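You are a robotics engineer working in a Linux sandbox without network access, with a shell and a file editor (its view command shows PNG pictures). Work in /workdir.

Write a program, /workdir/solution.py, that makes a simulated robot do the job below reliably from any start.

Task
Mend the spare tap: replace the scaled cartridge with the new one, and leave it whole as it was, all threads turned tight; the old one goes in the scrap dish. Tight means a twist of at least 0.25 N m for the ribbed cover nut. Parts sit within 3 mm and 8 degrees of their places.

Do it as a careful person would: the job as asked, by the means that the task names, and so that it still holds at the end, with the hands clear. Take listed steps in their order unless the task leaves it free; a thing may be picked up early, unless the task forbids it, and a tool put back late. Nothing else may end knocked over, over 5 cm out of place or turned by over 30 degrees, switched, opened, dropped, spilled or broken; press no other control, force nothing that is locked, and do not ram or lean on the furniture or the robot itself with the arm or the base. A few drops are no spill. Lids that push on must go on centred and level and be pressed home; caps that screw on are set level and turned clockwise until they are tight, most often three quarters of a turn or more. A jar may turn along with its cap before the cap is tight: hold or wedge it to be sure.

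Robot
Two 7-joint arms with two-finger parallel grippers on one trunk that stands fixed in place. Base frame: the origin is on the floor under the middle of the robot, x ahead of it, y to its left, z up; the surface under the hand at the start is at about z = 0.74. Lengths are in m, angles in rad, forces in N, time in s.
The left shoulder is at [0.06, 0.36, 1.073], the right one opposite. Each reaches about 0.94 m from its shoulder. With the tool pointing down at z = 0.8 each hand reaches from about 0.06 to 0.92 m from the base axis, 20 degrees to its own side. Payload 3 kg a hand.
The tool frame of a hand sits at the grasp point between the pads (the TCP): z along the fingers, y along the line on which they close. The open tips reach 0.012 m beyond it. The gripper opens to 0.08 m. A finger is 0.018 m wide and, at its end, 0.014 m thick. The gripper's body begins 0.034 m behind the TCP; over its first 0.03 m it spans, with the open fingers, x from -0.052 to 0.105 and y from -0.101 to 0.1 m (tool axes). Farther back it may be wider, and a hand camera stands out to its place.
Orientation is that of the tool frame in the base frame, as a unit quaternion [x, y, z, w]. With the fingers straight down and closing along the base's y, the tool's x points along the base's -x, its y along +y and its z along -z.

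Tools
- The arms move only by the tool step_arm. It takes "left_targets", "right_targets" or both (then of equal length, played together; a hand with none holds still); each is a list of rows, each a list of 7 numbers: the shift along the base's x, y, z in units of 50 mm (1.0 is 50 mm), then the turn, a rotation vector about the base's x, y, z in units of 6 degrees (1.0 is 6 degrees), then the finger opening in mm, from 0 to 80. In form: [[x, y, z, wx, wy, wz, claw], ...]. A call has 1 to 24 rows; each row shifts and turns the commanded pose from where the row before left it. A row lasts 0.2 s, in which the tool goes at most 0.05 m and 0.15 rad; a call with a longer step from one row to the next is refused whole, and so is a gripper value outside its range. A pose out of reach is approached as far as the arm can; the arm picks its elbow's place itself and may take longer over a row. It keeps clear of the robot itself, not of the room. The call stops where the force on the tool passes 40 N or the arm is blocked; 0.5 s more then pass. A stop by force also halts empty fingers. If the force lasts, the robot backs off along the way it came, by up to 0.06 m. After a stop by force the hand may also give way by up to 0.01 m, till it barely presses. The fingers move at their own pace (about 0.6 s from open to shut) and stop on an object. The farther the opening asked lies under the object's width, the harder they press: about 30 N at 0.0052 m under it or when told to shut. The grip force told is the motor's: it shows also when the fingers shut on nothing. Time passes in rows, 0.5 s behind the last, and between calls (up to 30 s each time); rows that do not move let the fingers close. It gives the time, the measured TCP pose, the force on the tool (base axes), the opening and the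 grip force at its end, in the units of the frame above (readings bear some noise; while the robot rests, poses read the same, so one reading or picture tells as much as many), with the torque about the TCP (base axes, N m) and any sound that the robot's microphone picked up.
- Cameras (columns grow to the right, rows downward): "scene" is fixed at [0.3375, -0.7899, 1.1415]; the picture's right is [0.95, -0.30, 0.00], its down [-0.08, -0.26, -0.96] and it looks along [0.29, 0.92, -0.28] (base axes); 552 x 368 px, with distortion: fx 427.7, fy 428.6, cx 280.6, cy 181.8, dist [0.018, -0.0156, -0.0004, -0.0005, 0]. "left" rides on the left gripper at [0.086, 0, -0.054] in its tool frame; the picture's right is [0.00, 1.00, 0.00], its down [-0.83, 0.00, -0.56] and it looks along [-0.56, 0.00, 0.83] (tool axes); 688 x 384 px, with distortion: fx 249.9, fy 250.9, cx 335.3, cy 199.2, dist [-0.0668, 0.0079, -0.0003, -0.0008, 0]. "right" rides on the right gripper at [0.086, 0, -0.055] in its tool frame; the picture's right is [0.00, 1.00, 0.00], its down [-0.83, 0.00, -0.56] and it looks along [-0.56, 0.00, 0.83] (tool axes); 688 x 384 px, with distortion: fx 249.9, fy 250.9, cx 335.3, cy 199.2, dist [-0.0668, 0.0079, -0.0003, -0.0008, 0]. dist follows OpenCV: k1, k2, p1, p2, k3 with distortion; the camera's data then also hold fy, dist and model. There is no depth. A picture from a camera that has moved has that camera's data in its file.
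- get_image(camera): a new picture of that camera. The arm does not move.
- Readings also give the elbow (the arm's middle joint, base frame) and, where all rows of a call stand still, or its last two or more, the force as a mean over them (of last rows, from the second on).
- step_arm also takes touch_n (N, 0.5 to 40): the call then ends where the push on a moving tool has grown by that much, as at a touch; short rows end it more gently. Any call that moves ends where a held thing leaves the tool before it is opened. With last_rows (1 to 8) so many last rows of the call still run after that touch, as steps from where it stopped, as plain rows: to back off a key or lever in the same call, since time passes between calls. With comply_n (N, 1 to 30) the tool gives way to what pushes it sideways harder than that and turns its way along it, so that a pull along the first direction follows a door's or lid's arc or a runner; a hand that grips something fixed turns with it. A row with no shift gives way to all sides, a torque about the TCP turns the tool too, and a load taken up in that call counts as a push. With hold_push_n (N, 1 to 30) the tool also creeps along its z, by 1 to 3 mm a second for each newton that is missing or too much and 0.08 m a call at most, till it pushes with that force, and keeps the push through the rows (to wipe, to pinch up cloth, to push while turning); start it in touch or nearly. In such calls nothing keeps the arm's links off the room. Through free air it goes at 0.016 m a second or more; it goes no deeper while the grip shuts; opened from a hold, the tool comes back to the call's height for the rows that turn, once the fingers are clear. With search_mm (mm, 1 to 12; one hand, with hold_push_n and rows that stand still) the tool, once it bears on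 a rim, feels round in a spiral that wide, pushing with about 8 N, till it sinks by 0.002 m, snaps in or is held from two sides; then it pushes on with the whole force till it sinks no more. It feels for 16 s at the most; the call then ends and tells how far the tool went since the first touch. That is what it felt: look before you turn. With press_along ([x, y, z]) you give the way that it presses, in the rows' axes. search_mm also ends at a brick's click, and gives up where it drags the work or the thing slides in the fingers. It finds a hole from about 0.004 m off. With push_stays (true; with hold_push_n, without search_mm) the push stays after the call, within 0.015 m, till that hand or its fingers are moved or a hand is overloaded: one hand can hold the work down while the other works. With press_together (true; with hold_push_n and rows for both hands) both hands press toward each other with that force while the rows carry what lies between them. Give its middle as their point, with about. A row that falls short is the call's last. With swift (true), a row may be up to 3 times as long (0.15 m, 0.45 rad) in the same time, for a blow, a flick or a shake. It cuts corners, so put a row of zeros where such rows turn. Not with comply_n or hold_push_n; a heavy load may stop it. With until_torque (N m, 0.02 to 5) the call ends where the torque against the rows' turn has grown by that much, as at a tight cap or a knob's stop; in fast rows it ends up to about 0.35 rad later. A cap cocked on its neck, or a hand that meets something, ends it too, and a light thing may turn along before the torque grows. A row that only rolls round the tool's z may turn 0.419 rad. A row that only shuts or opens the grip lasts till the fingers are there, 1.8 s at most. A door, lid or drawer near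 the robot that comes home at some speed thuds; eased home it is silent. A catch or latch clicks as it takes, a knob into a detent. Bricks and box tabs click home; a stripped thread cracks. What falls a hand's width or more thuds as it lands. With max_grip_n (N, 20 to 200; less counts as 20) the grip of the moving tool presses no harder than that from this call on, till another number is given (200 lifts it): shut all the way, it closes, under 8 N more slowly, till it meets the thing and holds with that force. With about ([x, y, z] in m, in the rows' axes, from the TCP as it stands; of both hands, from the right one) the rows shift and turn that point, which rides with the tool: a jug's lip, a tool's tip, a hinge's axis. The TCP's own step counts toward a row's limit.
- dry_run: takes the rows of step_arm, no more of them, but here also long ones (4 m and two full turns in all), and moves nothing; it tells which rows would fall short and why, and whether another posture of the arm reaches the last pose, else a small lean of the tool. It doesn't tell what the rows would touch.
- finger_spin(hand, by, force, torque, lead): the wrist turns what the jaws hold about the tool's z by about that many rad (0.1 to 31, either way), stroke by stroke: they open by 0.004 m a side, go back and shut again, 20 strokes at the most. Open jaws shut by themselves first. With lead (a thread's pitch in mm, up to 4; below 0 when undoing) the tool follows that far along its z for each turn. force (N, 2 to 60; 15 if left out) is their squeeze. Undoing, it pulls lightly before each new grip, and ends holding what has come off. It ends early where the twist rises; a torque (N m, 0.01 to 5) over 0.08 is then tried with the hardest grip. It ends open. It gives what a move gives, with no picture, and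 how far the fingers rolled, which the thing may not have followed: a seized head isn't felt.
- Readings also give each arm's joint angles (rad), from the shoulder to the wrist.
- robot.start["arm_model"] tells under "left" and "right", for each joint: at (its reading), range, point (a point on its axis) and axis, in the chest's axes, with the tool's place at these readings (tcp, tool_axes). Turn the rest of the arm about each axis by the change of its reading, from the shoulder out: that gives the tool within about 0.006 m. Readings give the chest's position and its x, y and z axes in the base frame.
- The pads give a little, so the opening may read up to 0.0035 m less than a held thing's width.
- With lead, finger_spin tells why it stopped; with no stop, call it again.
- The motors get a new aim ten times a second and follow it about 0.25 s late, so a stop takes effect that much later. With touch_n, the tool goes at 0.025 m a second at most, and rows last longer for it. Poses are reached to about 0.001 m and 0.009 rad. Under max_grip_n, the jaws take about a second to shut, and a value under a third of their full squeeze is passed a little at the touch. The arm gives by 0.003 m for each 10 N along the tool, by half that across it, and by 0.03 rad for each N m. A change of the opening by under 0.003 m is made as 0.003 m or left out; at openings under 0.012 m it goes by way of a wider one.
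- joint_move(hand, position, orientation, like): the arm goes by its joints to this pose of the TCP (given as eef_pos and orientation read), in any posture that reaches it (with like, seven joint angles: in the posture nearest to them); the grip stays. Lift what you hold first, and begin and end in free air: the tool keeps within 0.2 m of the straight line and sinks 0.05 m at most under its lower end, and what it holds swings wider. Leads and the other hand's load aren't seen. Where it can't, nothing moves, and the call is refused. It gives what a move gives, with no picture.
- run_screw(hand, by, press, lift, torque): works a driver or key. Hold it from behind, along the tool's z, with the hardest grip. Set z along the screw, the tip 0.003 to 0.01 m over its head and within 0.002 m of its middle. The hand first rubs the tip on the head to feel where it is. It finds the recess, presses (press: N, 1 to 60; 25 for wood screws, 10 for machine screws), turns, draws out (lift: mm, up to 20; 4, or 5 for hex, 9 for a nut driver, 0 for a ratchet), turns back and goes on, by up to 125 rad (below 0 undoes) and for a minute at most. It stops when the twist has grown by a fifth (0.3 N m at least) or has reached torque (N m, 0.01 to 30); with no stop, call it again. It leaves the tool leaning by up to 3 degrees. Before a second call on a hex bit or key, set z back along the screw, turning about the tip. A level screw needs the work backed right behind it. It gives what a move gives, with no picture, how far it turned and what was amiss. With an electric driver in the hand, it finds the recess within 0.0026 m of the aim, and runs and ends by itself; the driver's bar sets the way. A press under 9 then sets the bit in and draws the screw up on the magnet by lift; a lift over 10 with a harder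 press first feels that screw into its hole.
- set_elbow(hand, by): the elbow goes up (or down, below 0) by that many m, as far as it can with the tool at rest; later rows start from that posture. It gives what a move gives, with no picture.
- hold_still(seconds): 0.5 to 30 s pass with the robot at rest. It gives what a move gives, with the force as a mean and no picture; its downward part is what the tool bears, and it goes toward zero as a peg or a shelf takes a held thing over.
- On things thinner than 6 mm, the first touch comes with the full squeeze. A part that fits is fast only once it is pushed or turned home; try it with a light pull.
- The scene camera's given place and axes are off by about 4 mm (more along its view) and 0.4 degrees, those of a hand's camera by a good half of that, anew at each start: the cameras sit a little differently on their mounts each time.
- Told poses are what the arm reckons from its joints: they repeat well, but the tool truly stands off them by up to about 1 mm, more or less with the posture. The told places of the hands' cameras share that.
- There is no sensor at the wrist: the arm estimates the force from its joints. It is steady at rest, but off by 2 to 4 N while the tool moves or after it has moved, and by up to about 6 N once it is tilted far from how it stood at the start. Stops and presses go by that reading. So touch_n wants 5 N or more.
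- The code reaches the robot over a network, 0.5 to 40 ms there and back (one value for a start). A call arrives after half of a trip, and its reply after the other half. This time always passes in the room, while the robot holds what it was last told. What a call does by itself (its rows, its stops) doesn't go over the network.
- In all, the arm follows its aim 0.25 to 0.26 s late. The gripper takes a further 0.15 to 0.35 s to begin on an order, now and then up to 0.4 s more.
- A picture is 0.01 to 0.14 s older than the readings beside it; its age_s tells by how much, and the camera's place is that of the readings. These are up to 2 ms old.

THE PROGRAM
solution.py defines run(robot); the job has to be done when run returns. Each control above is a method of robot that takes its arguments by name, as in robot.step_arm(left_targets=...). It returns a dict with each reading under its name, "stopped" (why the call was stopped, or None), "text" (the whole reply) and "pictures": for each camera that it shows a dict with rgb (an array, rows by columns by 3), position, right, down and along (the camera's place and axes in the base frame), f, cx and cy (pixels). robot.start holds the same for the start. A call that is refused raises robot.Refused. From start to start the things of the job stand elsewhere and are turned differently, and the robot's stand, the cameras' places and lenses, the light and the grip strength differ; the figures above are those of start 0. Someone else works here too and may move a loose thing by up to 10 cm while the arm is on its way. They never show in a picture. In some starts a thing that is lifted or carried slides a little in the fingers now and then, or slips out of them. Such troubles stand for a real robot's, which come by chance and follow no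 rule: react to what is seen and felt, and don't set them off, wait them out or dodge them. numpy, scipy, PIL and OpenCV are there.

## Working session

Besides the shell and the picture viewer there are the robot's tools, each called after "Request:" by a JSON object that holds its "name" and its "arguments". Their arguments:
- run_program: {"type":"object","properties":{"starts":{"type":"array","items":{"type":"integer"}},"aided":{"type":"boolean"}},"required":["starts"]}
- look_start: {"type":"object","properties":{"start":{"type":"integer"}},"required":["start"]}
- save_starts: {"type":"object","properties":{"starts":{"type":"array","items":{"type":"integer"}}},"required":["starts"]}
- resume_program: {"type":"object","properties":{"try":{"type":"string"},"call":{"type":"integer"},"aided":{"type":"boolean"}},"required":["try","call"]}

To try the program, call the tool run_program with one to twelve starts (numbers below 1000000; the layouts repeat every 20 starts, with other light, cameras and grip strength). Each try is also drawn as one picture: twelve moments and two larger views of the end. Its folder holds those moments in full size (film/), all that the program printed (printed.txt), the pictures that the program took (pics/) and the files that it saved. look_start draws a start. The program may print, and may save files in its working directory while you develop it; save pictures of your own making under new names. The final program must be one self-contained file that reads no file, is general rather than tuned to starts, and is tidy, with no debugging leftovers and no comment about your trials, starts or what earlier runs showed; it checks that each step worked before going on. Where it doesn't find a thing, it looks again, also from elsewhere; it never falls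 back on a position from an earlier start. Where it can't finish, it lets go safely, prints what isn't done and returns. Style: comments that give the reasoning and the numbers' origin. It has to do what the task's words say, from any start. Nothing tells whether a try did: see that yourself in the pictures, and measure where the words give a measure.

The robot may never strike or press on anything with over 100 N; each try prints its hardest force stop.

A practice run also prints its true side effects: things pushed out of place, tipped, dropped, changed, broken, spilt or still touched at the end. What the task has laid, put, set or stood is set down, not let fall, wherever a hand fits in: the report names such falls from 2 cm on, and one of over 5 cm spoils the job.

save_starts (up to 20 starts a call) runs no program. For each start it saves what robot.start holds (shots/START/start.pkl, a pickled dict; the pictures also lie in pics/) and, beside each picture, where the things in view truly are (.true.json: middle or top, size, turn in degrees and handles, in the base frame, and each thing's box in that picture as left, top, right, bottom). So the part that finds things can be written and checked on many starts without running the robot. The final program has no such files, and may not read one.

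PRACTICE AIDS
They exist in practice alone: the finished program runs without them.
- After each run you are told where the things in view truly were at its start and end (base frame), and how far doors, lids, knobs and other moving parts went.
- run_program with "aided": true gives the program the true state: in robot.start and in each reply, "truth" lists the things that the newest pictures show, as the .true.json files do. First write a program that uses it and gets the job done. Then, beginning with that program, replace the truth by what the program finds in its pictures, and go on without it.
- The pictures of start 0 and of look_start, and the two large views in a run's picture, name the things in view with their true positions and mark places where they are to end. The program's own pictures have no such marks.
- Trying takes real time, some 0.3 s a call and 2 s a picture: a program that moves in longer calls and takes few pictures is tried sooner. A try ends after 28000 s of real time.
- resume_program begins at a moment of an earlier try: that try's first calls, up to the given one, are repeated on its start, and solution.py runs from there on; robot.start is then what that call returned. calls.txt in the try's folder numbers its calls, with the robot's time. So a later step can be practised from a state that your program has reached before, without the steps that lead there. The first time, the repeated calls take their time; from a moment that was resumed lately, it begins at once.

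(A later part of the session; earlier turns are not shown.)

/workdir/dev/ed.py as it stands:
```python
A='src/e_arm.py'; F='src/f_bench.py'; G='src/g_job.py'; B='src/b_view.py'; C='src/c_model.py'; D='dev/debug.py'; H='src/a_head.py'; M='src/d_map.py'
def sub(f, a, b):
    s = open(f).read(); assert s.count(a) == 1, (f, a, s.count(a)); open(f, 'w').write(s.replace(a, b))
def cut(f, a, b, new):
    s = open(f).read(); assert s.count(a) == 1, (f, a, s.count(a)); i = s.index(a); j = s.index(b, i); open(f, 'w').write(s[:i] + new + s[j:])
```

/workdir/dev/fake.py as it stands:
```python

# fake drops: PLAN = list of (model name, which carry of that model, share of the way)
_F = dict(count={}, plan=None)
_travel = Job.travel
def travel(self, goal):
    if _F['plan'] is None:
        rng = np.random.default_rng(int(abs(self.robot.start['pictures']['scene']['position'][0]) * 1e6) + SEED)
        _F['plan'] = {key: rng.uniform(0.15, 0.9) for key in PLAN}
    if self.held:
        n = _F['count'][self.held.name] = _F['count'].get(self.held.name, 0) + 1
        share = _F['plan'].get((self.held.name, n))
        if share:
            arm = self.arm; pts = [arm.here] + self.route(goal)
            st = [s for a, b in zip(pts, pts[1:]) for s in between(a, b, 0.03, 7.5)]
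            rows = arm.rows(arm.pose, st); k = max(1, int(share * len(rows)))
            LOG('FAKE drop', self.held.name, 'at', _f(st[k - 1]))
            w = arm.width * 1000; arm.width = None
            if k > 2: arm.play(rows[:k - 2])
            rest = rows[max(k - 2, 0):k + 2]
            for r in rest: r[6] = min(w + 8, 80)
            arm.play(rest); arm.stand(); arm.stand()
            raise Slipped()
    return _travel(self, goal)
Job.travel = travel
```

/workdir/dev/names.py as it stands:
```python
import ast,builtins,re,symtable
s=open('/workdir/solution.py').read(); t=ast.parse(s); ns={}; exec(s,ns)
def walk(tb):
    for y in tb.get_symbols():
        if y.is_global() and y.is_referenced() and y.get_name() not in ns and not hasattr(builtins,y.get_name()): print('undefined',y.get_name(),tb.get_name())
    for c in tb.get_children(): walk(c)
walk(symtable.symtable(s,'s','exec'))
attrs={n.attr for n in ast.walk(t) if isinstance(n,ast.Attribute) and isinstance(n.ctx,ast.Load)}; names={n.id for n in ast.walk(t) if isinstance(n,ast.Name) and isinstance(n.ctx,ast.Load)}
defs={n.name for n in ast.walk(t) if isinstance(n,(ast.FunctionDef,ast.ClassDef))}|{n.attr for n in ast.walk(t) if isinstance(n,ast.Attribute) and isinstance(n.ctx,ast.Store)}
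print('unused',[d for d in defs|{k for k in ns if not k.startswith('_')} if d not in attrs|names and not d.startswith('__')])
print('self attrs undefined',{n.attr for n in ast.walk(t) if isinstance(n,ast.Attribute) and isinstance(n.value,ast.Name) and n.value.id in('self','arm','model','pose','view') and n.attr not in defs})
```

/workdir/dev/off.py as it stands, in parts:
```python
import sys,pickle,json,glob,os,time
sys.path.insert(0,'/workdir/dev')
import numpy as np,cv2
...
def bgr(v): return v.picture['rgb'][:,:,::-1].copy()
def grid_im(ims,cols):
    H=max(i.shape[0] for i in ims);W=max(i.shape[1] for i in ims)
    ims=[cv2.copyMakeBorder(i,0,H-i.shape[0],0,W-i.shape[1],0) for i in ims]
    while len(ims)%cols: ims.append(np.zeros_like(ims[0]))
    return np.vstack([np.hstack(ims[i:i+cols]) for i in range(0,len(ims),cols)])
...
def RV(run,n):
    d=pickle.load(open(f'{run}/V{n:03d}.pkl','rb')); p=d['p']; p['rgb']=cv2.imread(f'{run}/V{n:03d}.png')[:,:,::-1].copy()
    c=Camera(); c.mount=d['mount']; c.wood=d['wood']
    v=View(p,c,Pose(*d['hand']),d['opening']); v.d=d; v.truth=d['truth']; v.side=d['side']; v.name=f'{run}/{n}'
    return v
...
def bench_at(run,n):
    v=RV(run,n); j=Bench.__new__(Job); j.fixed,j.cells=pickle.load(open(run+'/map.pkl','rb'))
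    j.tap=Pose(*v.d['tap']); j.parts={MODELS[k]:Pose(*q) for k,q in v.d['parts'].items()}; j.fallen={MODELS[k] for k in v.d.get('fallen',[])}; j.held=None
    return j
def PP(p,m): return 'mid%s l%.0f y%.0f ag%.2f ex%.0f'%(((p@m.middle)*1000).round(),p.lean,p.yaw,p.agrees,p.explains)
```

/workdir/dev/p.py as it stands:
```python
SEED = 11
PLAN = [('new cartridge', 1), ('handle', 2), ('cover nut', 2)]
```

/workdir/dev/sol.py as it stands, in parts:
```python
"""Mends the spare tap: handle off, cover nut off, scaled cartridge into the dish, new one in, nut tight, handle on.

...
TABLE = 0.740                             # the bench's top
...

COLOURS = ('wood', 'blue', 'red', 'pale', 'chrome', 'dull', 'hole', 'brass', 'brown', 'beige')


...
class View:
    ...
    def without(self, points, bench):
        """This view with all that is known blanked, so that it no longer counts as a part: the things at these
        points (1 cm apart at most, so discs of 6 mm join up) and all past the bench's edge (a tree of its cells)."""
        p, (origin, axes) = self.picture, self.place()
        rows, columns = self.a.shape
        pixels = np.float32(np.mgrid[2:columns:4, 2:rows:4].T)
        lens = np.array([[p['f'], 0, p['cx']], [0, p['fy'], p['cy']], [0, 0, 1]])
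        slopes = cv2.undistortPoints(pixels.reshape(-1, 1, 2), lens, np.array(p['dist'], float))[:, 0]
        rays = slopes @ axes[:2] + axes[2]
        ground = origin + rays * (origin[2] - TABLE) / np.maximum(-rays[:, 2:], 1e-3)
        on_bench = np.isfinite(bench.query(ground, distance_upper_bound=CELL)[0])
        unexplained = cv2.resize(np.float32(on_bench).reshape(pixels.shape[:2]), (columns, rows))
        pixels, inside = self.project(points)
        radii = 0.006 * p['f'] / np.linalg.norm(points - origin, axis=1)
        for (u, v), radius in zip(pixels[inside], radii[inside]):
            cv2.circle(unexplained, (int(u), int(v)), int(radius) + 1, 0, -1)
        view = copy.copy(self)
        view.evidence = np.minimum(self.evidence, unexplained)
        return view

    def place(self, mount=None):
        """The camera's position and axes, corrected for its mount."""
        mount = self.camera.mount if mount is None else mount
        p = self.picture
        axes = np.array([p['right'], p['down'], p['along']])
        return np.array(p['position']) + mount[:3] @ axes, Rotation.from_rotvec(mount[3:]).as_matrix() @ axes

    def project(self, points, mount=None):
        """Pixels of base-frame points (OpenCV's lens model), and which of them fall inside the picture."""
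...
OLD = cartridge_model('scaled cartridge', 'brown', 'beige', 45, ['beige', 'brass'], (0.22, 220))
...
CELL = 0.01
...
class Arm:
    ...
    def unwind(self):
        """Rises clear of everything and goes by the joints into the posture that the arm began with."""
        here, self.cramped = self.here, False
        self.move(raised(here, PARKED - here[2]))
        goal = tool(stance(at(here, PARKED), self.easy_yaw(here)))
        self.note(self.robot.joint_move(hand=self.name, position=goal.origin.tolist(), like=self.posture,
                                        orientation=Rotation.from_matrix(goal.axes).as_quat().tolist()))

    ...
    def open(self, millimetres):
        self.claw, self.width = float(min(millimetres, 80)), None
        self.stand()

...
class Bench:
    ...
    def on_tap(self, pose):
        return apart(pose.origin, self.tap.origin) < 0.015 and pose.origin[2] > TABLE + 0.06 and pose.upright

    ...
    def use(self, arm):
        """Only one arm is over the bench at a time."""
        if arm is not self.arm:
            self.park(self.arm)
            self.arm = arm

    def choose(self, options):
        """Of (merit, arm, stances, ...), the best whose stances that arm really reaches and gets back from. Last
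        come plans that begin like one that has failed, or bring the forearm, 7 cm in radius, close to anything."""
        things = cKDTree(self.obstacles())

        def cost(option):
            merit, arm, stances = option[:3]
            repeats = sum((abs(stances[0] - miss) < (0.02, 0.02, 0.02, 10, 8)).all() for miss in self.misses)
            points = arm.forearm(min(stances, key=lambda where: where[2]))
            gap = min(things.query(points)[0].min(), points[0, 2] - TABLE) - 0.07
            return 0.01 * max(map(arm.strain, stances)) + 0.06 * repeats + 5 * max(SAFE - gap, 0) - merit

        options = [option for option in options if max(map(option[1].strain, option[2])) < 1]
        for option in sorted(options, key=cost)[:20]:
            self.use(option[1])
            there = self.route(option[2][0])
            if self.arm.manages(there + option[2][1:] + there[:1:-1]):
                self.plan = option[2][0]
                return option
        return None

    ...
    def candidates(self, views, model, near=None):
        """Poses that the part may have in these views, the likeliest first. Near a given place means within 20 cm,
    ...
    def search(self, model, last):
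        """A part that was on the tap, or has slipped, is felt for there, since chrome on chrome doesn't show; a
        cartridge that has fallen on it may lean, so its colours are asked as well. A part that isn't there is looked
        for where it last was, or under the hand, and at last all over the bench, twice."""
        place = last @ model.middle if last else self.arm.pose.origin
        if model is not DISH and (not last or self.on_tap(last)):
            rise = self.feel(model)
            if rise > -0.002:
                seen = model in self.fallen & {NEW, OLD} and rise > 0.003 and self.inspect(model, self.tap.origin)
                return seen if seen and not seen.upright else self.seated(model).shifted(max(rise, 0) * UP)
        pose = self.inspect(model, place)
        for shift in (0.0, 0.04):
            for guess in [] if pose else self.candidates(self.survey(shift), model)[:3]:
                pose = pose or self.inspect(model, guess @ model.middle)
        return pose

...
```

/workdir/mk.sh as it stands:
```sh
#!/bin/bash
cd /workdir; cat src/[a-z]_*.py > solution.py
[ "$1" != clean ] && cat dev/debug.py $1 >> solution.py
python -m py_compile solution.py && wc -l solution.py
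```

```bash
cd /workdir && cp -r src src_v5 && cat > /tmp/e1.py <<'EOF'
exec(open('dev/ed.py').read())
sub(F, """        options = [option for option in options if max(map(option[1].strain, option[2])) < 1]
        for option in sorted(options, key=cost)[:20]:
            self.use(option[1])
""", """        options = sorted((option for option in options if max(map(option[1].strain, option[2])) < 1), key=cost)[:20]
        for count, option in enumerate(2 * options):
            self.use(option[1])
            if count == len(options):  # none works from this posture, so the wrist may be at its stops
                self.arm.unwind()
""")
sub(F, "return seen if seen and not seen.upright else", "return seen if seen and not self.on_tap(seen) else")
sub(F, """cartridge that has fallen on it may lean, so its colours are asked as well. A part that isn't there is looked
        for where it last was, or under the hand, and at last all over the bench, twice.\"\"\"""",
"""cartridge that has fallen on it may lean or stand on the rim, so its colours are asked as well. A part that
        isn't there is looked for where it last was, or under the hand, and at last all over the bench, twice.\"\"\"""")
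cut(B, """        \"\"\"This view with all that is known blanked""", """    def place(self, mount=None):""",
'''        """This view with all that is known blanked, so that it no longer counts as a part: the things at these
        points (1 cm apart at most, so discs of 6 mm join up), and the floor's greys past the bench's edge (a tree
        of its cells). Other colours stay there, since a part may overhang the edge."""
        p, (origin, axes) = self.picture, self.place()
        rows, columns = self.a.shape
        pixels = np.float32(np.mgrid[2:columns:4, 2:rows:4].T)
        lens = np.array([[p['f'], 0, p['cx']], [0, p['fy'], p['cy']], [0, 0, 1]])
        slopes = cv2.undistortPoints(pixels.reshape(-1, 1, 2), lens, np.array(p['dist'], float))[:, 0]
        rays = slopes @ axes[:2] + axes[2]
        ground = origin + rays * (origin[2] - TABLE) / np.maximum(-rays[:, 2:], 1e-3)
        on_bench = np.isfinite(bench.query(ground, distance_upper_bound=CELL)[0])
        on_bench = cv2.resize(np.float32(on_bench).reshape(pixels.shape[:2]), (columns, rows))
        unexplained = np.ones_like(on_bench)
        pixels, inside = self.project(points)
        radii = 0.006 * p['f'] / np.linalg.norm(points - origin, axis=1)
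        for (u, v), radius in zip(pixels[inside], radii[inside]):
            cv2.circle(unexplained, (int(u), int(v)), int(radius) + 1, 0, -1)
        view = copy.copy(self)
        view.evidence = np.minimum(self.evidence, [unexplained * (on_bench if c in GREYS else 1) for c in COLOURS])
        return view

''')
sub(B, """COLOURS = ('wood', 'blue', 'red', 'pale', 'chrome', 'dull', 'hole', 'brass', 'brown', 'beige')
""", """GREYS = ('pale', 'chrome', 'dull', 'hole', 'beige')
COLOURS = ('wood', 'blue', 'red', 'brass', 'brown') + GREYS
""")
EOF
python /tmp/e1.py && cat > /tmp/t1.py <<'EOF'
import sys; sys.path.insert(0,'/workdir/dev')
from off import *
run='/workdir/runs/050_start138'
j=bench_at(run,19)
print(j.parts.keys(), j.fallen, j.cells.min(0), j.cells.max(0))
for a,b in ((19,27),(27,35)):
    views=[RV(run,n) for n in range(a,b)]
    print([v.truth.get('scaled cartridge',{}).get('centre') for v in views])
    print([PP(p,OLD) for p in j.candidates(views,OLD)[:4]])
ims=[]
for n in list(range(15,35)):
    v=RV(run,n); c,ins=v.project(np.array([[0.35,0.122,0.756]]))
    if ins[0]:
        k=3; M=np.float32([[k,0,110-k*c[0,0]],[0,k,110-k*c[0,1]]]); im=cv2.warpAffine(bgr(v),M,(220,220),flags=cv2.INTER_CUBIC); cv2.putText(im,str(n),(3,15),0,0.5,(0,0,255)); ims.append(im)
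cv2.imwrite('v/a.png',grid_im(ims,6))
EOF
python /tmp/t1.py; grep -n -E 'inspect|survey|candid|slip|thud' runs/050_start138/log.txt | cut -c1-200 | head -30
```

```text
dict_keys([<sol.Model object at 0x7f04ca5ff380>, <sol.Model object at 0x7f04ca6f69e0>, <sol.Model object at 0x7f04ca6f68b0>, <sol.Model object at 0x7f04ca6abed0>]) {<sol.Model object at 0x7f04ca6abd90>} [ 0.35  -0.19   0.743] [0.89  0.57  0.743]
[None, None, None, None, None, None, None, None]
['mid[343. 119. 757.] l98 y-71 ag0.19 ex109', 'mid[343. 118. 757.] l90 y-165 ag0.13 ex89']
[None, None, None, None, None, None, None, None]
['mid[342. 118. 757.] l90 y-164 ag0.18 ex119']
4:   4   survey(0)
16:  34   candidates([V0,V1,..], scrap dish) -> [P([ 416.7 -109.2  740. ] y-77.6 l0.0 ag0.85 ex5366 [])] 
17:  34   candidates([V0,V1,..], new cartridge) -> [P([523.1 206.1 740. ] y0.0 l0.0 ag0.43 ex721 []),P([655.3 437.6 757.5] y-45.1 l90.0 ag-0.03 ex434 []),..] 
24:  60   inspect(new cartridge, [523.1 206.1 765. ])
27:  66     candidates([V13,V14], new cartridge) -> [P([521.2 206.7 740. ] y0.0 l0.0 ag0.72 ex942 []),P([521.2 206.7 740. ] y0.0 l0.0 ag0.72 ex942 [])] 
66: 242   inspect(scrap dish, [ 416.7 -109.2  751. ])
69: 250     candidates([V15,V16], scrap dish) -> [P([ 409.9 -110.5  740. ] y102.0 l0.0 ag0.96 ex8046 []),P([ 408.6 -111.1  740. ] y102.0 l0.0 ag0.92 ex7714 [])] 
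81: 279       << heard: thud
89: 291 inspect(scaled cartridge, [521.2 -16.2 944.8])
92: 296   candidates([V17,V18], scaled cartridge) -> [] 
93: 296 survey(0)
105: 334 candidates([V19,V20,..], scaled cartridge) -> [] 
106: 334 survey(0.04)
118: 376 candidates([V27,V28,..], scaled cartridge) -> [] 
```

View /workdir/v/a.png

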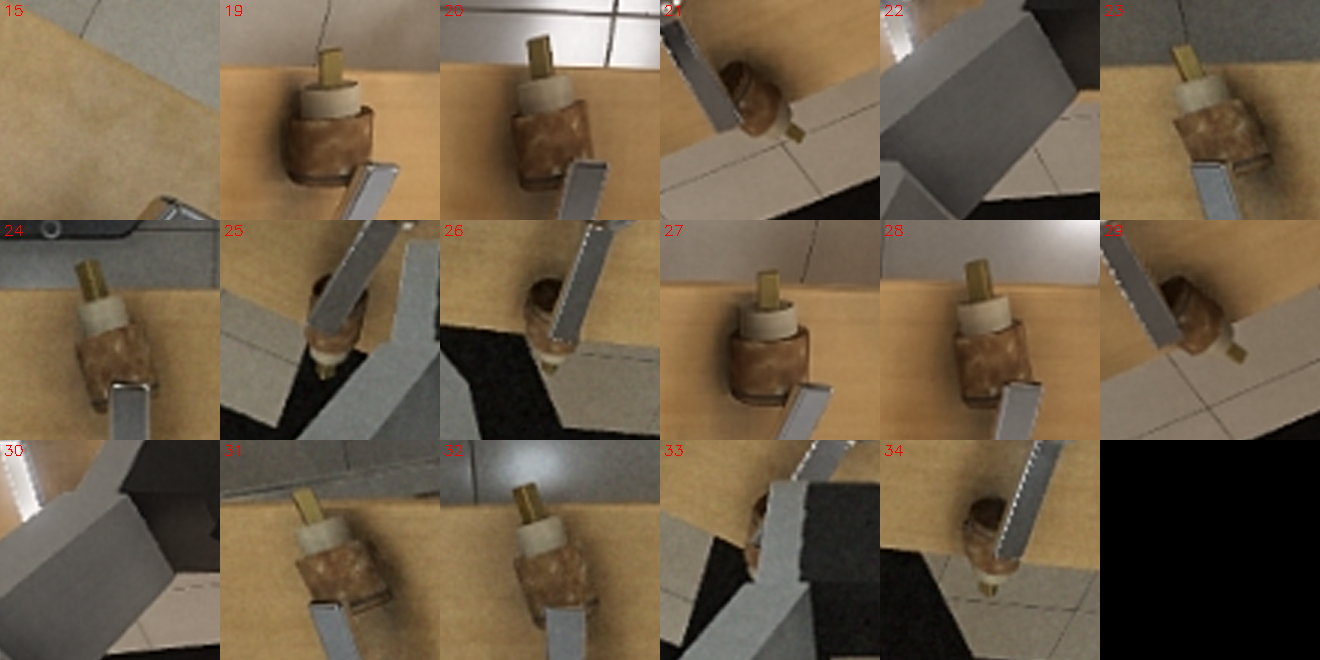

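```bash
cd /workdir && cat > /tmp/t2.py <<'EOF'
import sys; sys.path.insert(0,'/workdir/dev')
from off import *
import sol
from multiprocessing import Pool
def job(run):
    out=[]
    try:
        j=bench_at(run,15)
    except Exception as e: return run,None
    views=[RV(run,n) for n in range(8)]
    j.parts.pop(OLD,None); j.fallen={OLD}
    for G in (('pale','chrome','dull','hole','beige','brass','brown','blue','red'),('pale','chrome','dull','hole','beige'),('pale','chrome','dull','hole')):
        sol.GREYS=G
        out.append([round(p.explains) for p in j.candidates(views,OLD)[:3]])
    return run,out
if __name__=='__main__':
    run='/workdir/runs/050_start138'
    j=bench_at(run,19)
    for G in (('pale','chrome','dull','hole','beige'),('pale','chrome','dull','hole')):
        sol.GREYS=G
        for a,b in ((19,27),(27,35),(19,21),(23,25),(31,33)):
            views=[RV(run,n) for n in range(a,b)]
            print(G[-1],a,b,[PP(p,OLD) for p in j.candidates(views,OLD)[:2]])
    runs=[r for r in sorted(glob.glob('/workdir/runs/0[34]*')) if os.path.exists(r+'/V015.pkl') and os.path.exists(r+'/map.pkl')][-24:]
    with Pool(6) as p:
        for r,o in p.map(job,runs): print(r[-12:],o)
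EOF
nproc; time python /tmp/t2.py
```

```text
2
beige 19 27 ['mid[343. 119. 757.] l98 y-71 ag0.19 ex109', 'mid[343. 118. 757.] l90 y-165 ag0.13 ex89']
beige 27 35 ['mid[342. 118. 757.] l90 y-164 ag0.18 ex119']
beige 19 21 ['mid[343. 118. 757.] l90 y-170 ag0.22 ex406']
beige 23 25 ['mid[342. 119. 757.] l90 y-160 ag0.27 ex167']
beige 31 33 ['mid[342. 121. 757.] l90 y-152 ag0.28 ex251']
hole 19 27 []
hole 27 35 []
hole 19 21 ['mid[343. 118. 757.] l90 y-169 ag0.26 ex438']
hole 23 25 ['mid[342. 119. 757.] l90 y-161 ag0.34 ex227']
hole 31 33 []
040_start105 [[], [], []]
040_start106 [[], [], []]
040_start107 [[], [], []]
040_start108 [[], [], []]
040_start110 [[], [], []]
041_start102 [[], [], []]
041_start103 [[], [], []]
041_start104 [[], [], []]
041_start110 [[], [], []]
042_start106 [[], [], []]
042_start108 [[], [], []]
042_start110 [[], [], []]
042_start111 [[], [], []]
042_start112 [[], [], []]
042_start113 [[], [], []]
042_start114 [[], [], []]
042_start115 [[], [], []]
047_start226 [[], [], []]
049_start120 [[], [], []]
049_start126 [[], [], []]
049_start127 [[], [], []]
049_start131 [[], [], []]
049_start134 [[], [], []]
049_start135 [[], [], []]
real	2m50.740s
user	4m7.825s
sys	0m31.553s
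```

```bash
cd /workdir && ./mk.sh "dev/fake.py dev/p.py" && awk 'length>120' src/*.py; ls dev
```

```text
1796 solution.py
K
L
S
cam.py
crops.py
debug.py
e1.py
e2.py
e3.py
e4.py
e5.py
e6.py
e7.py
e8.py
e9.py
ed.py
evalp.py
fake.py
final_1.py
final_2.py
key.py
lib0.py
lib1.py
mont.py
names.py
newyaw.py
off.py
p.py
q.py
sol.py
sp.py
t1.py
t2.py
t3.py
t4.py
t5.py
t6.py
t7.py
t8.py
t9.py
x1.py
```

Request:
{"name": "run_program", "arguments": {"starts": [126,138]}}

```text
start 126: the program ran to its end; ended at 555 s after 373 calls; force stops 0; side effects: tap nut on the floor; picture: runs/051_start126/film.png
truly, at the start (base frame, m): new cartridge middle [0.578, 0.025, 0.774], turned 161.0 degrees; ribbed cover nut middle [0.468, 0.074, 0.852], turned -90.0 degrees; tap handle middle [0.429, 0.074, 0.892], turned -90.0 degrees; scrap dish top [0.385, -0.072, 0.744], turned 94.0 degrees; filter housing middle [0.503, 0.369, 0.8], turned 90.0 degrees; filter housing middle [0.573, 0.459, 0.8], turned 90.0 degrees; filter housing middle [0.453, 0.459, 0.8], turned 90.0 degrees; leaflet middle [0.765, 0.095, 0.873], turned -84.0 degrees; red tea towel middle [0.478, -0.514, 0.763], its own corners [[0.444, -0.43, 0.741], [0.386, -0.519, 0.742], [0.445, -0.635, 0.754], [0.613, -0.434, 0.741]], 19% lying open; scrap dish middle [0.385, -0.072, 0.751], turned -86.0 degrees
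truly, at the end (base frame, m): new cartridge middle [0.467, 0.074, 0.859], turned -89.0 degrees; ribbed cover nut middle [-1.043, 1.412, 0.026], turned -150.0 degrees; tap handle middle [0.55, 0.231, 0.763], turned -91.0 degrees; scaled cartridge middle [0.382, -0.069, 0.778], turned -129.0 degrees; scrap dish top [0.385, -0.072, 0.744], turned 94.0 degrees; swan-neck spout middle [0.3, 0.436, 0.833], turned -90.0 degrees; filter housing middle [0.453, 0.459, 0.8], turned 90.0 degrees; filter housing middle [0.503, 0.369, 0.8], turned 90.0 degrees; fitting stand middle [0.328, 0.484, 0.752], turned -90.0 degrees; filter housing middle [0.573, 0.459, 0.8], turned 90.0 degrees; red tea towel middle [0.478, -0.514, 0.763], its own corners [[0.444, -0.43, 0.741], [0.386, -0.519, 0.742], [0.445, -0.635, 0.754], [0.613, -0.434, 0.741]], 19% lying open; flow knob middle [0.328, 0.629, 0.75], turned 90.0 degrees
The new cartridge has slipped from the fingers.
The cover nut has slipped from the fingers.
The cover nut is nowhere to be seen.
Not done: screw the cover nut tight; press the handle on; see that no fall has upset the dish.

start 138: the program ran to its end; ended at 953 s after 648 calls; force stops 0; side effects: none; picture: runs/051_start138/film.png
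truly, at the start (base frame, m): new cartridge middle [0.522, 0.207, 0.774], turned 128.0 degrees; ribbed cover nut middle [0.568, 0.024, 0.852], turned -90.0 degrees; tap handle middle [0.529, 0.024, 0.892], turned -90.0 degrees; scrap dish top [0.411, -0.111, 0.744], turned 103.0 degrees; filter housing middle [0.603, 0.319, 0.8], turned 90.0 degrees; swan-neck spout middle [0.4, 0.386, 0.833], turned -90.0 degrees; filter housing middle [0.553, 0.409, 0.8], turned 90.0 degrees; filter housing middle [0.673, 0.409, 0.8], turned 90.0 degrees; inlet elbow middle [0.436, 0.436, 0.769], turned -90.0 degrees; leaflet middle [0.84, 0.123, 0.873], turned -79.0 degrees; fitting stand middle [0.428, 0.434, 0.752], turned -90.0 degrees; vent stopper middle [0.428, 0.484, 0.764], turned -90.0 degrees
truly, at the end (base frame, m): ribbed cover nut middle [0.568, 0.024, 0.852], turned 46.0 degrees; tap handle middle [0.528, 0.024, 0.892], turned -90.0 degrees; scaled cartridge middle [0.409, -0.11, 0.778], turned -83.0 degrees; scrap dish top [0.411, -0.111, 0.744], turned 103.0 degrees; swan-neck spout middle [0.4, 0.386, 0.833], turned -90.0 degrees; inlet elbow middle [0.436, 0.436, 0.769], turned -90.0 degrees; filter housing middle [0.553, 0.409, 0.8], turned 90.0 degrees; flow knob middle [0.428, 0.579, 0.75], turned 90.0 degrees; fitting stand middle [0.428, 0.434, 0.752], turned -90.0 degrees
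The new cartridge has slipped from the fingers.
The new cartridge has slipped from the fingers.
The new cartridge has slipped from the fingers.
The cover nut has slipped from the fingers.
The cover nut stands a twist of 0.36 N m.
The handle has slipped from the fingers.
The tap is mended.
```

```bash
cd /workdir && ./mk.sh clean && awk 'length>120' solution.py; python3 dev/names.py; grep -n -i -E 'debug|trial|start [0-9]|open\(.*w|pickle|truth|TODO' solution.py; cp solution.py dev/final_3.py; dev/S 126 138
```

```text
1684 solution.py
unused ['run']
self attrs undefined set()
1229:            arm.open(claw)
1297:        arm.open(claw)
1448:        arm.open(max(arm.claw, arm.opening * 1000 + 16))
== 126 555s l0.0) Not done: screw the cover nut tight; press the handle on; see that no fall has upset the dish.
 336 FAKE drop new cartridge at [475.2 70.5 945.1 -97. -0. ]
 442 FAKE drop cover nut at [435.8 80. 945.5 -17. -0. ]
 449 << heard: thud
 450 << heard: thud, thud
   c 0.5; s 0.7; n 8.2; wi 4.3; n 0.6; c -8.9; 
== 138 953s l0.0) The tap is mended.
 322 FAKE drop new cartridge at [521. 205.7 945. 36.3 -0.4]
 325 << heard: thud
 356 turn_over(new cartridge)
 384 << stopped stopped in row 1 (left hand): the held thing left the tool [0.5953, 0.2259, 0.7836]
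 384 !! set_down Slipped()
 419 turn_over(new cartridge)
 449 << heard: thud
 449 << stopped stopped in row 10 (left hand): the held thing left the tool [0.4624, 0.2682, 0.8505]
 449 !! set_down Slipped()
 480 turn_over(new cartridge)
   c 0.6; s 0.7; n -9.1; n -8.6; n -9.0; wi 0.5; n 0.9; c -9.6; c 6.4; tw 0.36 ; c 0.4; h -7.0; wi 2.1; h 2.4; h 1.0; h 0.6; h 0.7; h 0.9; 937 0.0; 
```

Request:
{"name": "run_program", "arguments": {"starts": [230,231,232,233,234,235,236,237,238,239]}}

```text
start 230: the program ran to its end; ended at 630 s after 389 calls; force stops 0; side effects: none; picture: runs/052_start230/film.png
truly, at the start (base frame, m): new cartridge middle [0.381, 0.062, 0.774], turned -88.0 degrees; ribbed cover nut middle [0.518, 0.024, 0.852], turned -90.0 degrees; tap handle middle [0.479, 0.024, 0.892], turned -90.0 degrees; scrap dish top [0.467, -0.12, 0.744], turned 73.0 degrees; filter housing middle [0.553, 0.319, 0.8], turned 90.0 degrees; scrap dish middle [0.467, -0.12, 0.751], turned -107.0 degrees; swan-neck spout middle [0.35, 0.386, 0.833], turned -90.0 degrees; filter housing middle [0.503, 0.409, 0.8], turned 90.0 degrees; filter housing middle [0.623, 0.409, 0.8], turned 90.0 degrees; leaflet middle [0.723, 0.042, 0.873], turned -89.0 degrees
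truly, at the end (base frame, m): ribbed cover nut middle [0.518, 0.024, 0.852], turned -100.0 degrees; tap handle middle [0.48, 0.023, 0.891], turned -88.0 degrees; scaled cartridge middle [0.467, -0.119, 0.778], turned -166.0 degrees; scrap dish top [0.467, -0.12, 0.744], turned 73.0 degrees; swan-neck spout middle [0.35, 0.386, 0.833], turned -90.0 degrees; inlet elbow middle [0.386, 0.436, 0.769], turned -90.0 degrees; vent stopper middle [0.378, 0.484, 0.764], turned -90.0 degrees; filter housing middle [0.503, 0.409, 0.8], turned 90.0 degrees; fitting stand middle [0.378, 0.434, 0.752], turned -90.0 degrees; red tea towel middle [0.528, -0.564, 0.763], its own corners [[0.494, -0.48, 0.741], [0.435, -0.569, 0.742], [0.495, -0.685, 0.754], [0.663, -0.484, 0.741]], 19% lying open; filter housing middle [0.553, 0.319, 0.8], turned 90.0 degrees; filter housing middle [0.623, 0.409, 0.8], turned 90.0 degrees; sealing ring middle [0.378, 0.716, 0.758], turned 90.0 degrees
The cover nut stands a twist of 0.69 N m.
The tap is mended.

start 231: the program ran to its end; ended at 637 s after 406 calls; force stops 1, the hardest at 40 N; side effects: none; picture: runs/052_start231/film.png
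truly, at the start (base frame, m): new cartridge middle [0.661, 0.044, 0.774], turned -160.0 degrees; ribbed cover nut middle [0.618, 0.124, 0.852], turned -90.0 degrees; tap handle middle [0.579, 0.124, 0.892], turned -90.0 degrees; scrap dish top [0.519, 0.021, 0.744], turned 55.0 degrees; swan-neck spout middle [0.45, 0.486, 0.833], turned -90.0 degrees; filter housing middle [0.653, 0.419, 0.8], turned 90.0 degrees; filter housing middle [0.603, 0.509, 0.8], turned 90.0 degrees; leaflet middle [0.833, 0.221, 0.873], turned -86.0 degrees; scrap dish middle [0.519, 0.021, 0.751], turned -125.0 degrees
truly, at the end (base frame, m): ribbed cover nut middle [0.618, 0.124, 0.852], turned -79.0 degrees; tap handle middle [0.579, 0.124, 0.892], turned -89.0 degrees; scaled cartridge middle [0.518, 0.021, 0.778], turned -6.0 degrees; scrap dish top [0.519, 0.021, 0.744], turned 55.0 degrees; swan-neck spout middle [0.45, 0.486, 0.833], turned -90.0 degrees; fitting stand middle [0.478, 0.534, 0.752], turned -90.0 degrees
The cover nut stands a twist of 0.76 N m.
The tap is mended.

start 232: the program ran to its end; ended at 648 s after 408 calls; force stops 0; side effects: none; picture: runs/052_start232/film.png
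truly, at the start (base frame, m): new cartridge middle [0.576, 0.117, 0.774], turned 125.0 degrees; ribbed cover nut middle [0.518, -0.076, 0.852], turned -90.0 degrees; tap handle middle [0.479, -0.076, 0.892], turned -90.0 degrees; scrap dish top [0.418, 0.053, 0.744], turned -91.0 degrees; filter housing middle [0.553, 0.219, 0.8], turned 90.0 degrees; filter housing middle [0.623, 0.309, 0.8], turned 90.0 degrees; filter housing middle [0.503, 0.309, 0.8], turned 90.0 degrees; swan-neck spout middle [0.35, 0.286, 0.833], turned -90.0 degrees
truly, at the end (base frame, m): ribbed cover nut middle [0.518, -0.076, 0.852], turned 154.0 degrees; tap handle middle [0.479, -0.076, 0.892], turned -89.0 degrees; scaled cartridge middle [0.416, 0.053, 0.778], turned -86.0 degrees; scrap dish top [0.418, 0.053, 0.744], turned -91.0 degrees; swan-neck spout middle [0.35, 0.286, 0.833], turned -90.0 degrees; vent stopper middle [0.378, 0.384, 0.764], turned -90.0 degrees; flow knob middle [0.378, 0.479, 0.75], turned 90.0 degrees; inlet elbow middle [0.386, 0.336, 0.769], turned -90.0 degrees; sealing ring middle [0.378, 0.616, 0.758], turned 90.0 degrees; filter housing middle [0.503, 0.309, 0.8], turned 90.0 degrees; fitting stand middle [0.378, 0.334, 0.752], turned -90.0 degrees; sealing ring middle [0.378, 0.704, 0.758], turned 90.0 degrees
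The cover nut stands a twist of 0.83 N m.
The tap is mended.

start 233: the program ran to its end; ended at 873 s after 595 calls; force stops 0; side effects: none; picture: runs/052_start233/film.png
truly, at the start (base frame, m): new cartridge middle [0.534, 0.207, 0.774], turned 178.0 degrees; ribbed cover nut middle [0.468, 0.024, 0.852], turned -90.0 degrees; tap handle middle [0.429, 0.024, 0.892], turned -90.0 degrees; scrap dish top [0.391, -0.122, 0.744], turned 56.0 degrees; filter housing middle [0.503, 0.319, 0.8], turned 90.0 degrees; leaflet middle [0.747, 0.116, 0.873], turned -81.0 degrees; filter housing middle [0.573, 0.409, 0.8], turned 90.0 degrees; filter housing middle [0.453, 0.409, 0.8], turned 90.0 degrees; scrap dish middle [0.391, -0.122, 0.751], turned -124.0 degrees
truly, at the end (base frame, m): new cartridge middle [0.467, 0.024, 0.859], turned -90.0 degrees; ribbed cover nut middle [0.39, 0.18, 0.754], turned -130.0 degrees; tap handle middle [0.32, 0.025, 0.763], turned -99.0 degrees; scaled cartridge middle [0.391, -0.119, 0.778], turned -146.0 degrees; scrap dish top [0.391, -0.122, 0.744], turned 56.0 degrees; swan-neck spout middle [0.3, 0.386, 0.833], turned -90.0 degrees; filter housing middle [0.453, 0.409, 0.8], turned 90.0 degrees; inlet elbow middle [0.336, 0.436, 0.769], turned -90.0 degrees; flow knob middle [0.328, 0.579, 0.75], turned 90.0 degrees; fitting stand middle [0.328, 0.434, 0.752], turned -90.0 degrees; red tea towel middle [0.478, -0.564, 0.763], its own corners [[0.444, -0.48, 0.741], [0.386, -0.569, 0.742], [0.445, -0.685, 0.754], [0.613, -0.484, 0.741]], 19% lying open; filter housing middle [0.503, 0.319, 0.8], turned 90.0 degrees; filter housing middle [0.573, 0.409, 0.8], turned 90.0 degrees; sealing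 ring middle [0.328, 0.716, 0.758], turned 90.0 degrees
Not done: seat the new cartridge; screw the cover nut tight; press the handle on; see that no fall has upset the dish.

start 234: the program ran to its end; ended at 715 s after 475 calls; force stops 0; side effects: none; picture: runs/052_start234/film.png
truly, at the start (base frame, m): new cartridge middle [0.334, -0.126, 0.774], turned 129.0 degrees; ribbed cover nut middle [0.518, -0.126, 0.852], turned -90.0 degrees; tap handle middle [0.479, -0.126, 0.892], turned -90.0 degrees; scrap dish top [0.398, -0.237, 0.744], turned 101.0 degrees; filter housing middle [0.553, 0.169, 0.8], turned 90.0 degrees; scrap dish middle [0.398, -0.237, 0.751], turned -79.0 degrees; leaflet middle [0.798, -0.046, 0.873], turned -81.0 degrees; filter housing middle [0.623, 0.259, 0.8], turned 90.0 degrees; filter housing middle [0.503, 0.259, 0.8], turned 90.0 degrees; swan-neck spout middle [0.35, 0.236, 0.833], turned -90.0 degrees
truly, at the end (base frame, m): new cartridge middle [0.517, -0.126, 0.859], turned -90.0 degrees; ribbed cover nut middle [0.518, -0.126, 0.852], turned -136.0 degrees; tap handle middle [0.479, -0.126, 0.891], turned -90.0 degrees; scaled cartridge middle [0.396, -0.239, 0.778], turned -40.0 degrees; scrap dish top [0.398, -0.237, 0.744], turned 101.0 degrees; sealing ring middle [0.378, 0.566, 0.758], turned 90.0 degrees; flow knob middle [0.378, 0.429, 0.75], turned 90.0 degrees; swan-neck spout middle [0.35, 0.236, 0.833], turned -90.0 degrees; vent stopper middle [0.378, 0.334, 0.764], turned -90.0 degrees; sealing ring middle [0.378, 0.654, 0.758], turned 90.0 degrees; inlet elbow middle [0.386, 0.286, 0.769], turned -90.0 degrees; ring rest middle [0.378, 0.654, 0.748], turned -90.0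 degrees; filter housing middle [0.503, 0.259, 0.8], turned 90.0 degrees
The cover nut stands a twist of 0.58 N m.
The tap is mended.

start 235: the program ran to its end; ended at 697 s after 448 calls; force stops 0; side effects: none; picture: runs/052_start235/film.png
truly, at the start (base frame, m): new cartridge middle [0.536, 0.085, 0.774], turned 143.0 degrees; ribbed cover nut middle [0.518, -0.076, 0.852], turned -90.0 degrees; tap handle middle [0.479, -0.076, 0.892], turned -90.0 degrees; scrap dish top [0.397, -0.054, 0.744], turned 13.0 degrees; filter housing middle [0.553, 0.219, 0.8], turned 90.0 degrees; filter housing middle [0.503, 0.309, 0.8], turned 90.0 degrees; filter housing middle [0.623, 0.309, 0.8], turned 90.0 degrees; leaflet middle [0.683, -0.063, 0.873], turned -92.0 degrees; inlet elbow middle [0.386, 0.336, 0.769], turned -90.0 degrees; scrap dish middle [0.397, -0.054, 0.751], turned -167.0 degrees; fitting stand middle [0.378, 0.334, 0.752], turned -90.0 degrees
truly, at the end (base frame, m): ribbed cover nut middle [0.518, -0.076, 0.852], turned -34.0 degrees; tap handle middle [0.479, -0.076, 0.892], turned -90.0 degrees; scaled cartridge middle [0.395, -0.054, 0.778], turned -52.0 degrees; scrap dish top [0.397, -0.054, 0.744], turned 13.0 degrees; swan-neck spout middle [0.35, 0.286, 0.833], turned -90.0 degrees; inlet elbow middle [0.386, 0.336, 0.769], turned -90.0 degrees; filter housing middle [0.503, 0.309, 0.8], turned 90.0 degrees; fitting stand middle [0.378, 0.334, 0.752], turned -90.0 degrees
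The cover nut stands a twist of 0.47 N m.
The handle has slipped from the fingers.
The tap is mended.

start 236: the program ran to its end; ended at 599 s after 378 calls; force stops 0; side effects: none; picture: runs/052_start236/film.png
truly, at the start (base frame, m): new cartridge middle [0.365, 0.194, 0.774], turned 21.0 degrees; ribbed cover nut middle [0.468, 0.024, 0.852], turned -90.0 degrees; tap handle middle [0.429, 0.024, 0.892], turned -90.0 degrees; scrap dish top [0.351, -0.071, 0.744], turned 104.0 degrees; filter housing middle [0.503, 0.319, 0.8], turned 90.0 degrees; leaflet middle [0.713, 0.067, 0.873], turned -90.0 degrees; filter housing middle [0.573, 0.409, 0.8], turned 90.0 degrees; filter housing middle [0.453, 0.409, 0.8], turned 90.0 degrees; swan-neck spout middle [0.3, 0.386, 0.833], turned -90.0 degrees
truly, at the end (base frame, m): ribbed cover nut middle [0.468, 0.024, 0.852], turned 178.0 degrees; tap handle middle [0.429, 0.023, 0.892], turned -89.0 degrees; scaled cartridge middle [0.351, -0.072, 0.778], turned -26.0 degrees; scrap dish top [0.351, -0.071, 0.744], turned 104.0 degrees; swan-neck spout middle [0.3, 0.386, 0.833], turned -90.0 degrees; filter housing middle [0.453, 0.409, 0.8], turned 90.0 degrees; inlet elbow middle [0.336, 0.436, 0.769], turned -90.0 degrees; vent stopper middle [0.328, 0.484, 0.764], turned -90.0 degrees; flow knob middle [0.328, 0.579, 0.75], turned 90.0 degrees; fitting stand middle [0.328, 0.434, 0.752], turned -90.0 degrees; red tea towel middle [0.478, -0.564, 0.763], its own corners [[0.444, -0.48, 0.741], [0.386, -0.569, 0.742], [0.445, -0.685, 0.754], [0.613, -0.484, 0.741]], 19% lying open; filter housing middle [0.503, 0.319, 0.8], turned 90.0 degrees; filter housing middle [0.573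, 0.409, 0.8], turned 90.0 degrees; sealing ring middle [0.328, 0.716, 0.758], turned 90.0 degrees
The cover nut stands a twist of 0.44 N m.
The tap is mended.

start 237: the program ran to its end; ended at 669 s after 425 calls; force stops 0; side effects: none; picture: runs/052_start237/film.png
truly, at the start (base frame, m): new cartridge middle [0.375, -0.062, 0.774], turned -156.0 degrees; ribbed cover nut middle [0.468, -0.126, 0.852], turned -90.0 degrees; tap handle middle [0.429, -0.126, 0.892], turned -90.0 degrees; scrap dish top [0.354, -0.221, 0.744], turned 102.0 degrees; filter housing middle [0.503, 0.169, 0.8], turned 90.0 degrees; swan-neck spout middle [0.3, 0.236, 0.833], turned -90.0 degrees; filter housing middle [0.453, 0.259, 0.8], turned 90.0 degrees; leaflet middle [0.677, -0.028, 0.873], turned -100.0 degrees; filter housing middle [0.573, 0.259, 0.8], turned 90.0 degrees; inlet elbow middle [0.336, 0.286, 0.769], turned -90.0 degrees; red tea towel middle [0.478, -0.714, 0.763], its own corners [[0.444, -0.63, 0.741], [0.386, -0.719, 0.742], [0.445, -0.835, 0.754], [0.613, -0.634, 0.741]], 19% lying open; fitting stand middle [0.328, 0.284, 0.752], turned -90.0 degrees; scrap dish middle [0.354, -0.221, 0.751], turned -78.0 degrees; vent stopper middle [0.328, 0.334, 0.764], turned -90.0 degrees
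truly, at the end (base frame, m): new cartridge middle [0.467, -0.126, 0.859], turned -89.0 degrees; ribbed cover nut middle [0.468, -0.126, 0.852], turned -74.0 degrees; tap handle middle [0.429, -0.126, 0.892], turned -89.0 degrees; scaled cartridge middle [0.352, -0.219, 0.778], turned -140.0 degrees; scrap dish top [0.354, -0.221, 0.744], turned 102.0 degrees; flow knob middle [0.328, 0.429, 0.75], turned 90.0 degrees; swan-neck spout middle [0.3, 0.236, 0.833], turned -90.0 degrees; vent stopper middle [0.328, 0.334, 0.764], turned -90.0 degrees; sealing ring middle [0.328, 0.654, 0.758], turned 90.0 degrees; filter housing middle [0.453, 0.259, 0.8], turned 90.0 degrees; inlet elbow middle [0.336, 0.286, 0.769], turned -90.0 degrees; ring rest middle [0.328, 0.654, 0.748], turned -90.0 degrees
The scaled cartridge could not be taken where it had been seen.
The cover nut stands a twist of 0.59 N m.
The tap is mended.

start 238: the program ran to its end; ended at 611 s after 375 calls; force stops 0; side effects: none; picture: runs/052_start238/film.png
truly, at the start (base frame, m): new cartridge middle [0.523, 0.207, 0.774], turned 128.0 degrees; ribbed cover nut middle [0.568, 0.024, 0.852], turned -90.0 degrees; tap handle middle [0.529, 0.024, 0.892], turned -90.0 degrees; scrap dish top [0.411, -0.111, 0.744], turned 103.0 degrees; swan-neck spout middle [0.4, 0.386, 0.833], turned -90.0 degrees; filter housing middle [0.603, 0.319, 0.8], turned 90.0 degrees; filter housing middle [0.553, 0.409, 0.8], turned 90.0 degrees; inlet elbow middle [0.436, 0.436, 0.769], turned -90.0 degrees; filter housing middle [0.673, 0.409, 0.8], turned 90.0 degrees; fitting stand middle [0.428, 0.434, 0.752], turned -90.0 degrees; vent stopper middle [0.428, 0.484, 0.764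], turned -90.0 degrees
truly, at the end (base frame, m): ribbed cover nut middle [0.568, 0.024, 0.852], turned 101.0 degrees; tap handle middle [0.529, 0.024, 0.892], turned -89.0 degrees; scaled cartridge middle [0.409, -0.108, 0.778], turned -83.0 degrees; scrap dish top [0.411, -0.111, 0.744], turned 103.0 degrees; swan-neck spout middle [0.4, 0.386, 0.833], turned -90.0 degrees; inlet elbow middle [0.436, 0.436, 0.769], turned -90.0 degrees; filter housing middle [0.553, 0.409, 0.8], turned 90.0 degrees; flow knob middle [0.428, 0.579, 0.75], turned 90.0 degrees; fitting stand middle [0.428, 0.434, 0.752], turned -90.0 degrees
The cover nut stands a twist of 0.76 N m.
The tap is mended.

start 239: the program ran to its end; ended at 666 s after 421 calls; force stops 0; side effects: none; picture: runs/052_start239/film.png
truly, at the start (base frame, m): new cartridge middle [0.592, -0.02, 0.774], turned -127.0 degrees; ribbed cover nut middle [0.468, 0.024, 0.852], turned -90.0 degrees; tap handle middle [0.429, 0.024, 0.892], turned -90.0 degrees; scrap dish top [0.335, -0.074, 0.744], turned 125.0 degrees; filter housing middle [0.503, 0.319, 0.8], turned 90.0 degrees; filter housing middle [0.573, 0.409, 0.8], turned 90.0 degrees; filter housing middle [0.453, 0.409, 0.8], turned 90.0 degrees; leaflet middle [0.762, 0.021, 0.873], turned -94.0 degrees
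truly, at the end (base frame, m): new cartridge middle [0.467, 0.024, 0.859], turned -90.0 degrees; ribbed cover nut middle [0.468, 0.024, 0.852], turned 32.0 degrees; tap handle middle [0.429, 0.024, 0.892], turned -90.0 degrees; scaled cartridge middle [0.336, -0.077, 0.778], turned -45.0 degrees; scrap dish top [0.335, -0.074, 0.744], turned 125.0 degrees; swan-neck spout middle [0.3, 0.386, 0.833], turned -90.0 degrees; filter housing middle [0.453, 0.409, 0.8], turned 90.0 degrees; inlet elbow middle [0.336, 0.436, 0.769], turned -90.0 degrees; vent stopper middle [0.328, 0.484, 0.764], turned -90.0 degrees; fitting stand middle [0.328, 0.434, 0.752], turned -90.0 degrees; red tea towel middle [0.478, -0.564, 0.763], its own corners [[0.444, -0.48, 0.741], [0.385, -0.569, 0.742], [0.445, -0.685, 0.754], [0.613, -0.484, 0.741]], 19% lying open; filter housing middle [0.503, 0.319, 0.8], turned 90.0 degrees; filter housing middle [0.573, 0.409, 0.8], turned 90.0 degrees; sealing ring middle [0.328, 0.716, 0.758], turned 90.0 degrees
The cover nut could not be taken where it had been seen.
The cover nut stands a twist of 0.76 N m.
The tap is mended.
```

```bash
cd /workdir && ls runs/052_start233 && head -c 1500 runs/052_start233/calls.txt; echo; sed -n 60,100p runs/052_start233/calls.txt | cut -c1-220
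```

```text
calls.txt
film
film.png
pics
printed.txt
solution.py
1 0.0 s dry_run
2 3.1 s step_arm
3 3.1 s dry_run
4 5.4 s step_arm
5 5.4 s dry_run
6 6.9 s step_arm
7 6.9 s dry_run
8 8.6 s step_arm
9 8.6 s get_image
10 8.6 s dry_run
11 10.7 s step_arm
12 10.7 s get_image
13 10.8 s dry_run
14 15.7 s step_arm
15 15.7 s get_image
16 15.7 s dry_run
17 17.5 s step_arm
18 17.5 s get_image
19 17.5 s dry_run
20 22.9 s step_arm
21 23.6 s step_arm
22 23.6 s dry_run
23 25.7 s step_arm
24 25.7 s get_image
25 25.7 s dry_run
26 27.8 s step_arm
27 27.8 s get_image
28 27.9 s dry_run
29 32.8 s step_arm
30 32.8 s get_image
31 32.8 s dry_run
32 34.9 s step_arm
33 34.9 s get_image
34 39.6 s dry_run
35 44.8 s step_arm
36 44.8 s dry_run
37 48.8 s step_arm
38 48.9 s get_image
39 48.9 s dry_run
40 50.6 s step_arm
41 50.6 s get_image
42 50.6 s dry_run
43 54.1 s step_arm
44 54.1 s get_image
45 54.2 s dry_run
46 57.9 s step_arm
47 57.9 s get_image
48 57.9 s dry_run
49 59.8 s step_arm
50 59.8 s get_image
51 60.3 s dry_run
52 60.3 s dry_run
53 64.0 s step_arm
54 64.0 s get_image
55 64.2 s dry_run
56 64.2 s dry_run
57 66.3 s step_arm
58 66.3 s get_image
59 67.7 s dry_run
60 67.7 s dry_run
61 70.8 s step_arm
62 76.2 s step_arm
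63 79.1 s step_arm
64 79.8 s step_arm
65 80.5 s step_arm
66 81.2 s step_arm
67 81.9 s step_arm
68 83.7 s step_arm
69 85.2 s step_arm
70 86.3 s dry_run
71 86.3 s dry_run
72 89.3 s step_arm
73 93.3 s step_arm
74 94.4 s step_arm
75 95.7 s step_arm
76 95.7 s dry_run
77 97.6 s step_arm
78 98.3 s step_arm
79 101.0 s step_arm
80 101.9 s step_arm
81 101.9 
60 67.7 s dry_run
61 70.8 s step_arm
62 76.2 s step_arm
63 79.1 s step_arm
64 79.8 s step_arm
65 80.5 s step_arm
66 81.2 s step_arm
67 81.9 s step_arm
68 83.7 s step_arm
69 85.2 s step_arm
70 86.3 s dry_run
71 86.3 s dry_run
72 89.3 s step_arm
73 93.3 s step_arm
74 94.4 s step_arm
75 95.7 s step_arm
76 95.7 s dry_run
77 97.6 s step_arm
78 98.3 s step_arm
79 101.0 s step_arm
80 101.9 s step_arm
81 101.9 s dry_run
82 103.3 s step_arm
83 108.1 s step_arm
84 108.8 s step_arm
85 109.5 s step_arm
86 110.2 s step_arm
87 110.9 s step_arm
88 112.7 s step_arm
89 113.7 s step_arm
90 117.0 s step_arm
91 117.7 s step_arm
92 119.2 s step_arm
93 120.1 s step_arm
94 123.4 s step_arm
95 124.1 s step_arm
96 124.8 s step_arm
97 125.5 s step_arm
98 127.3 s step_arm
99 128.4 s step_arm
100 129.2 s step_arm
```

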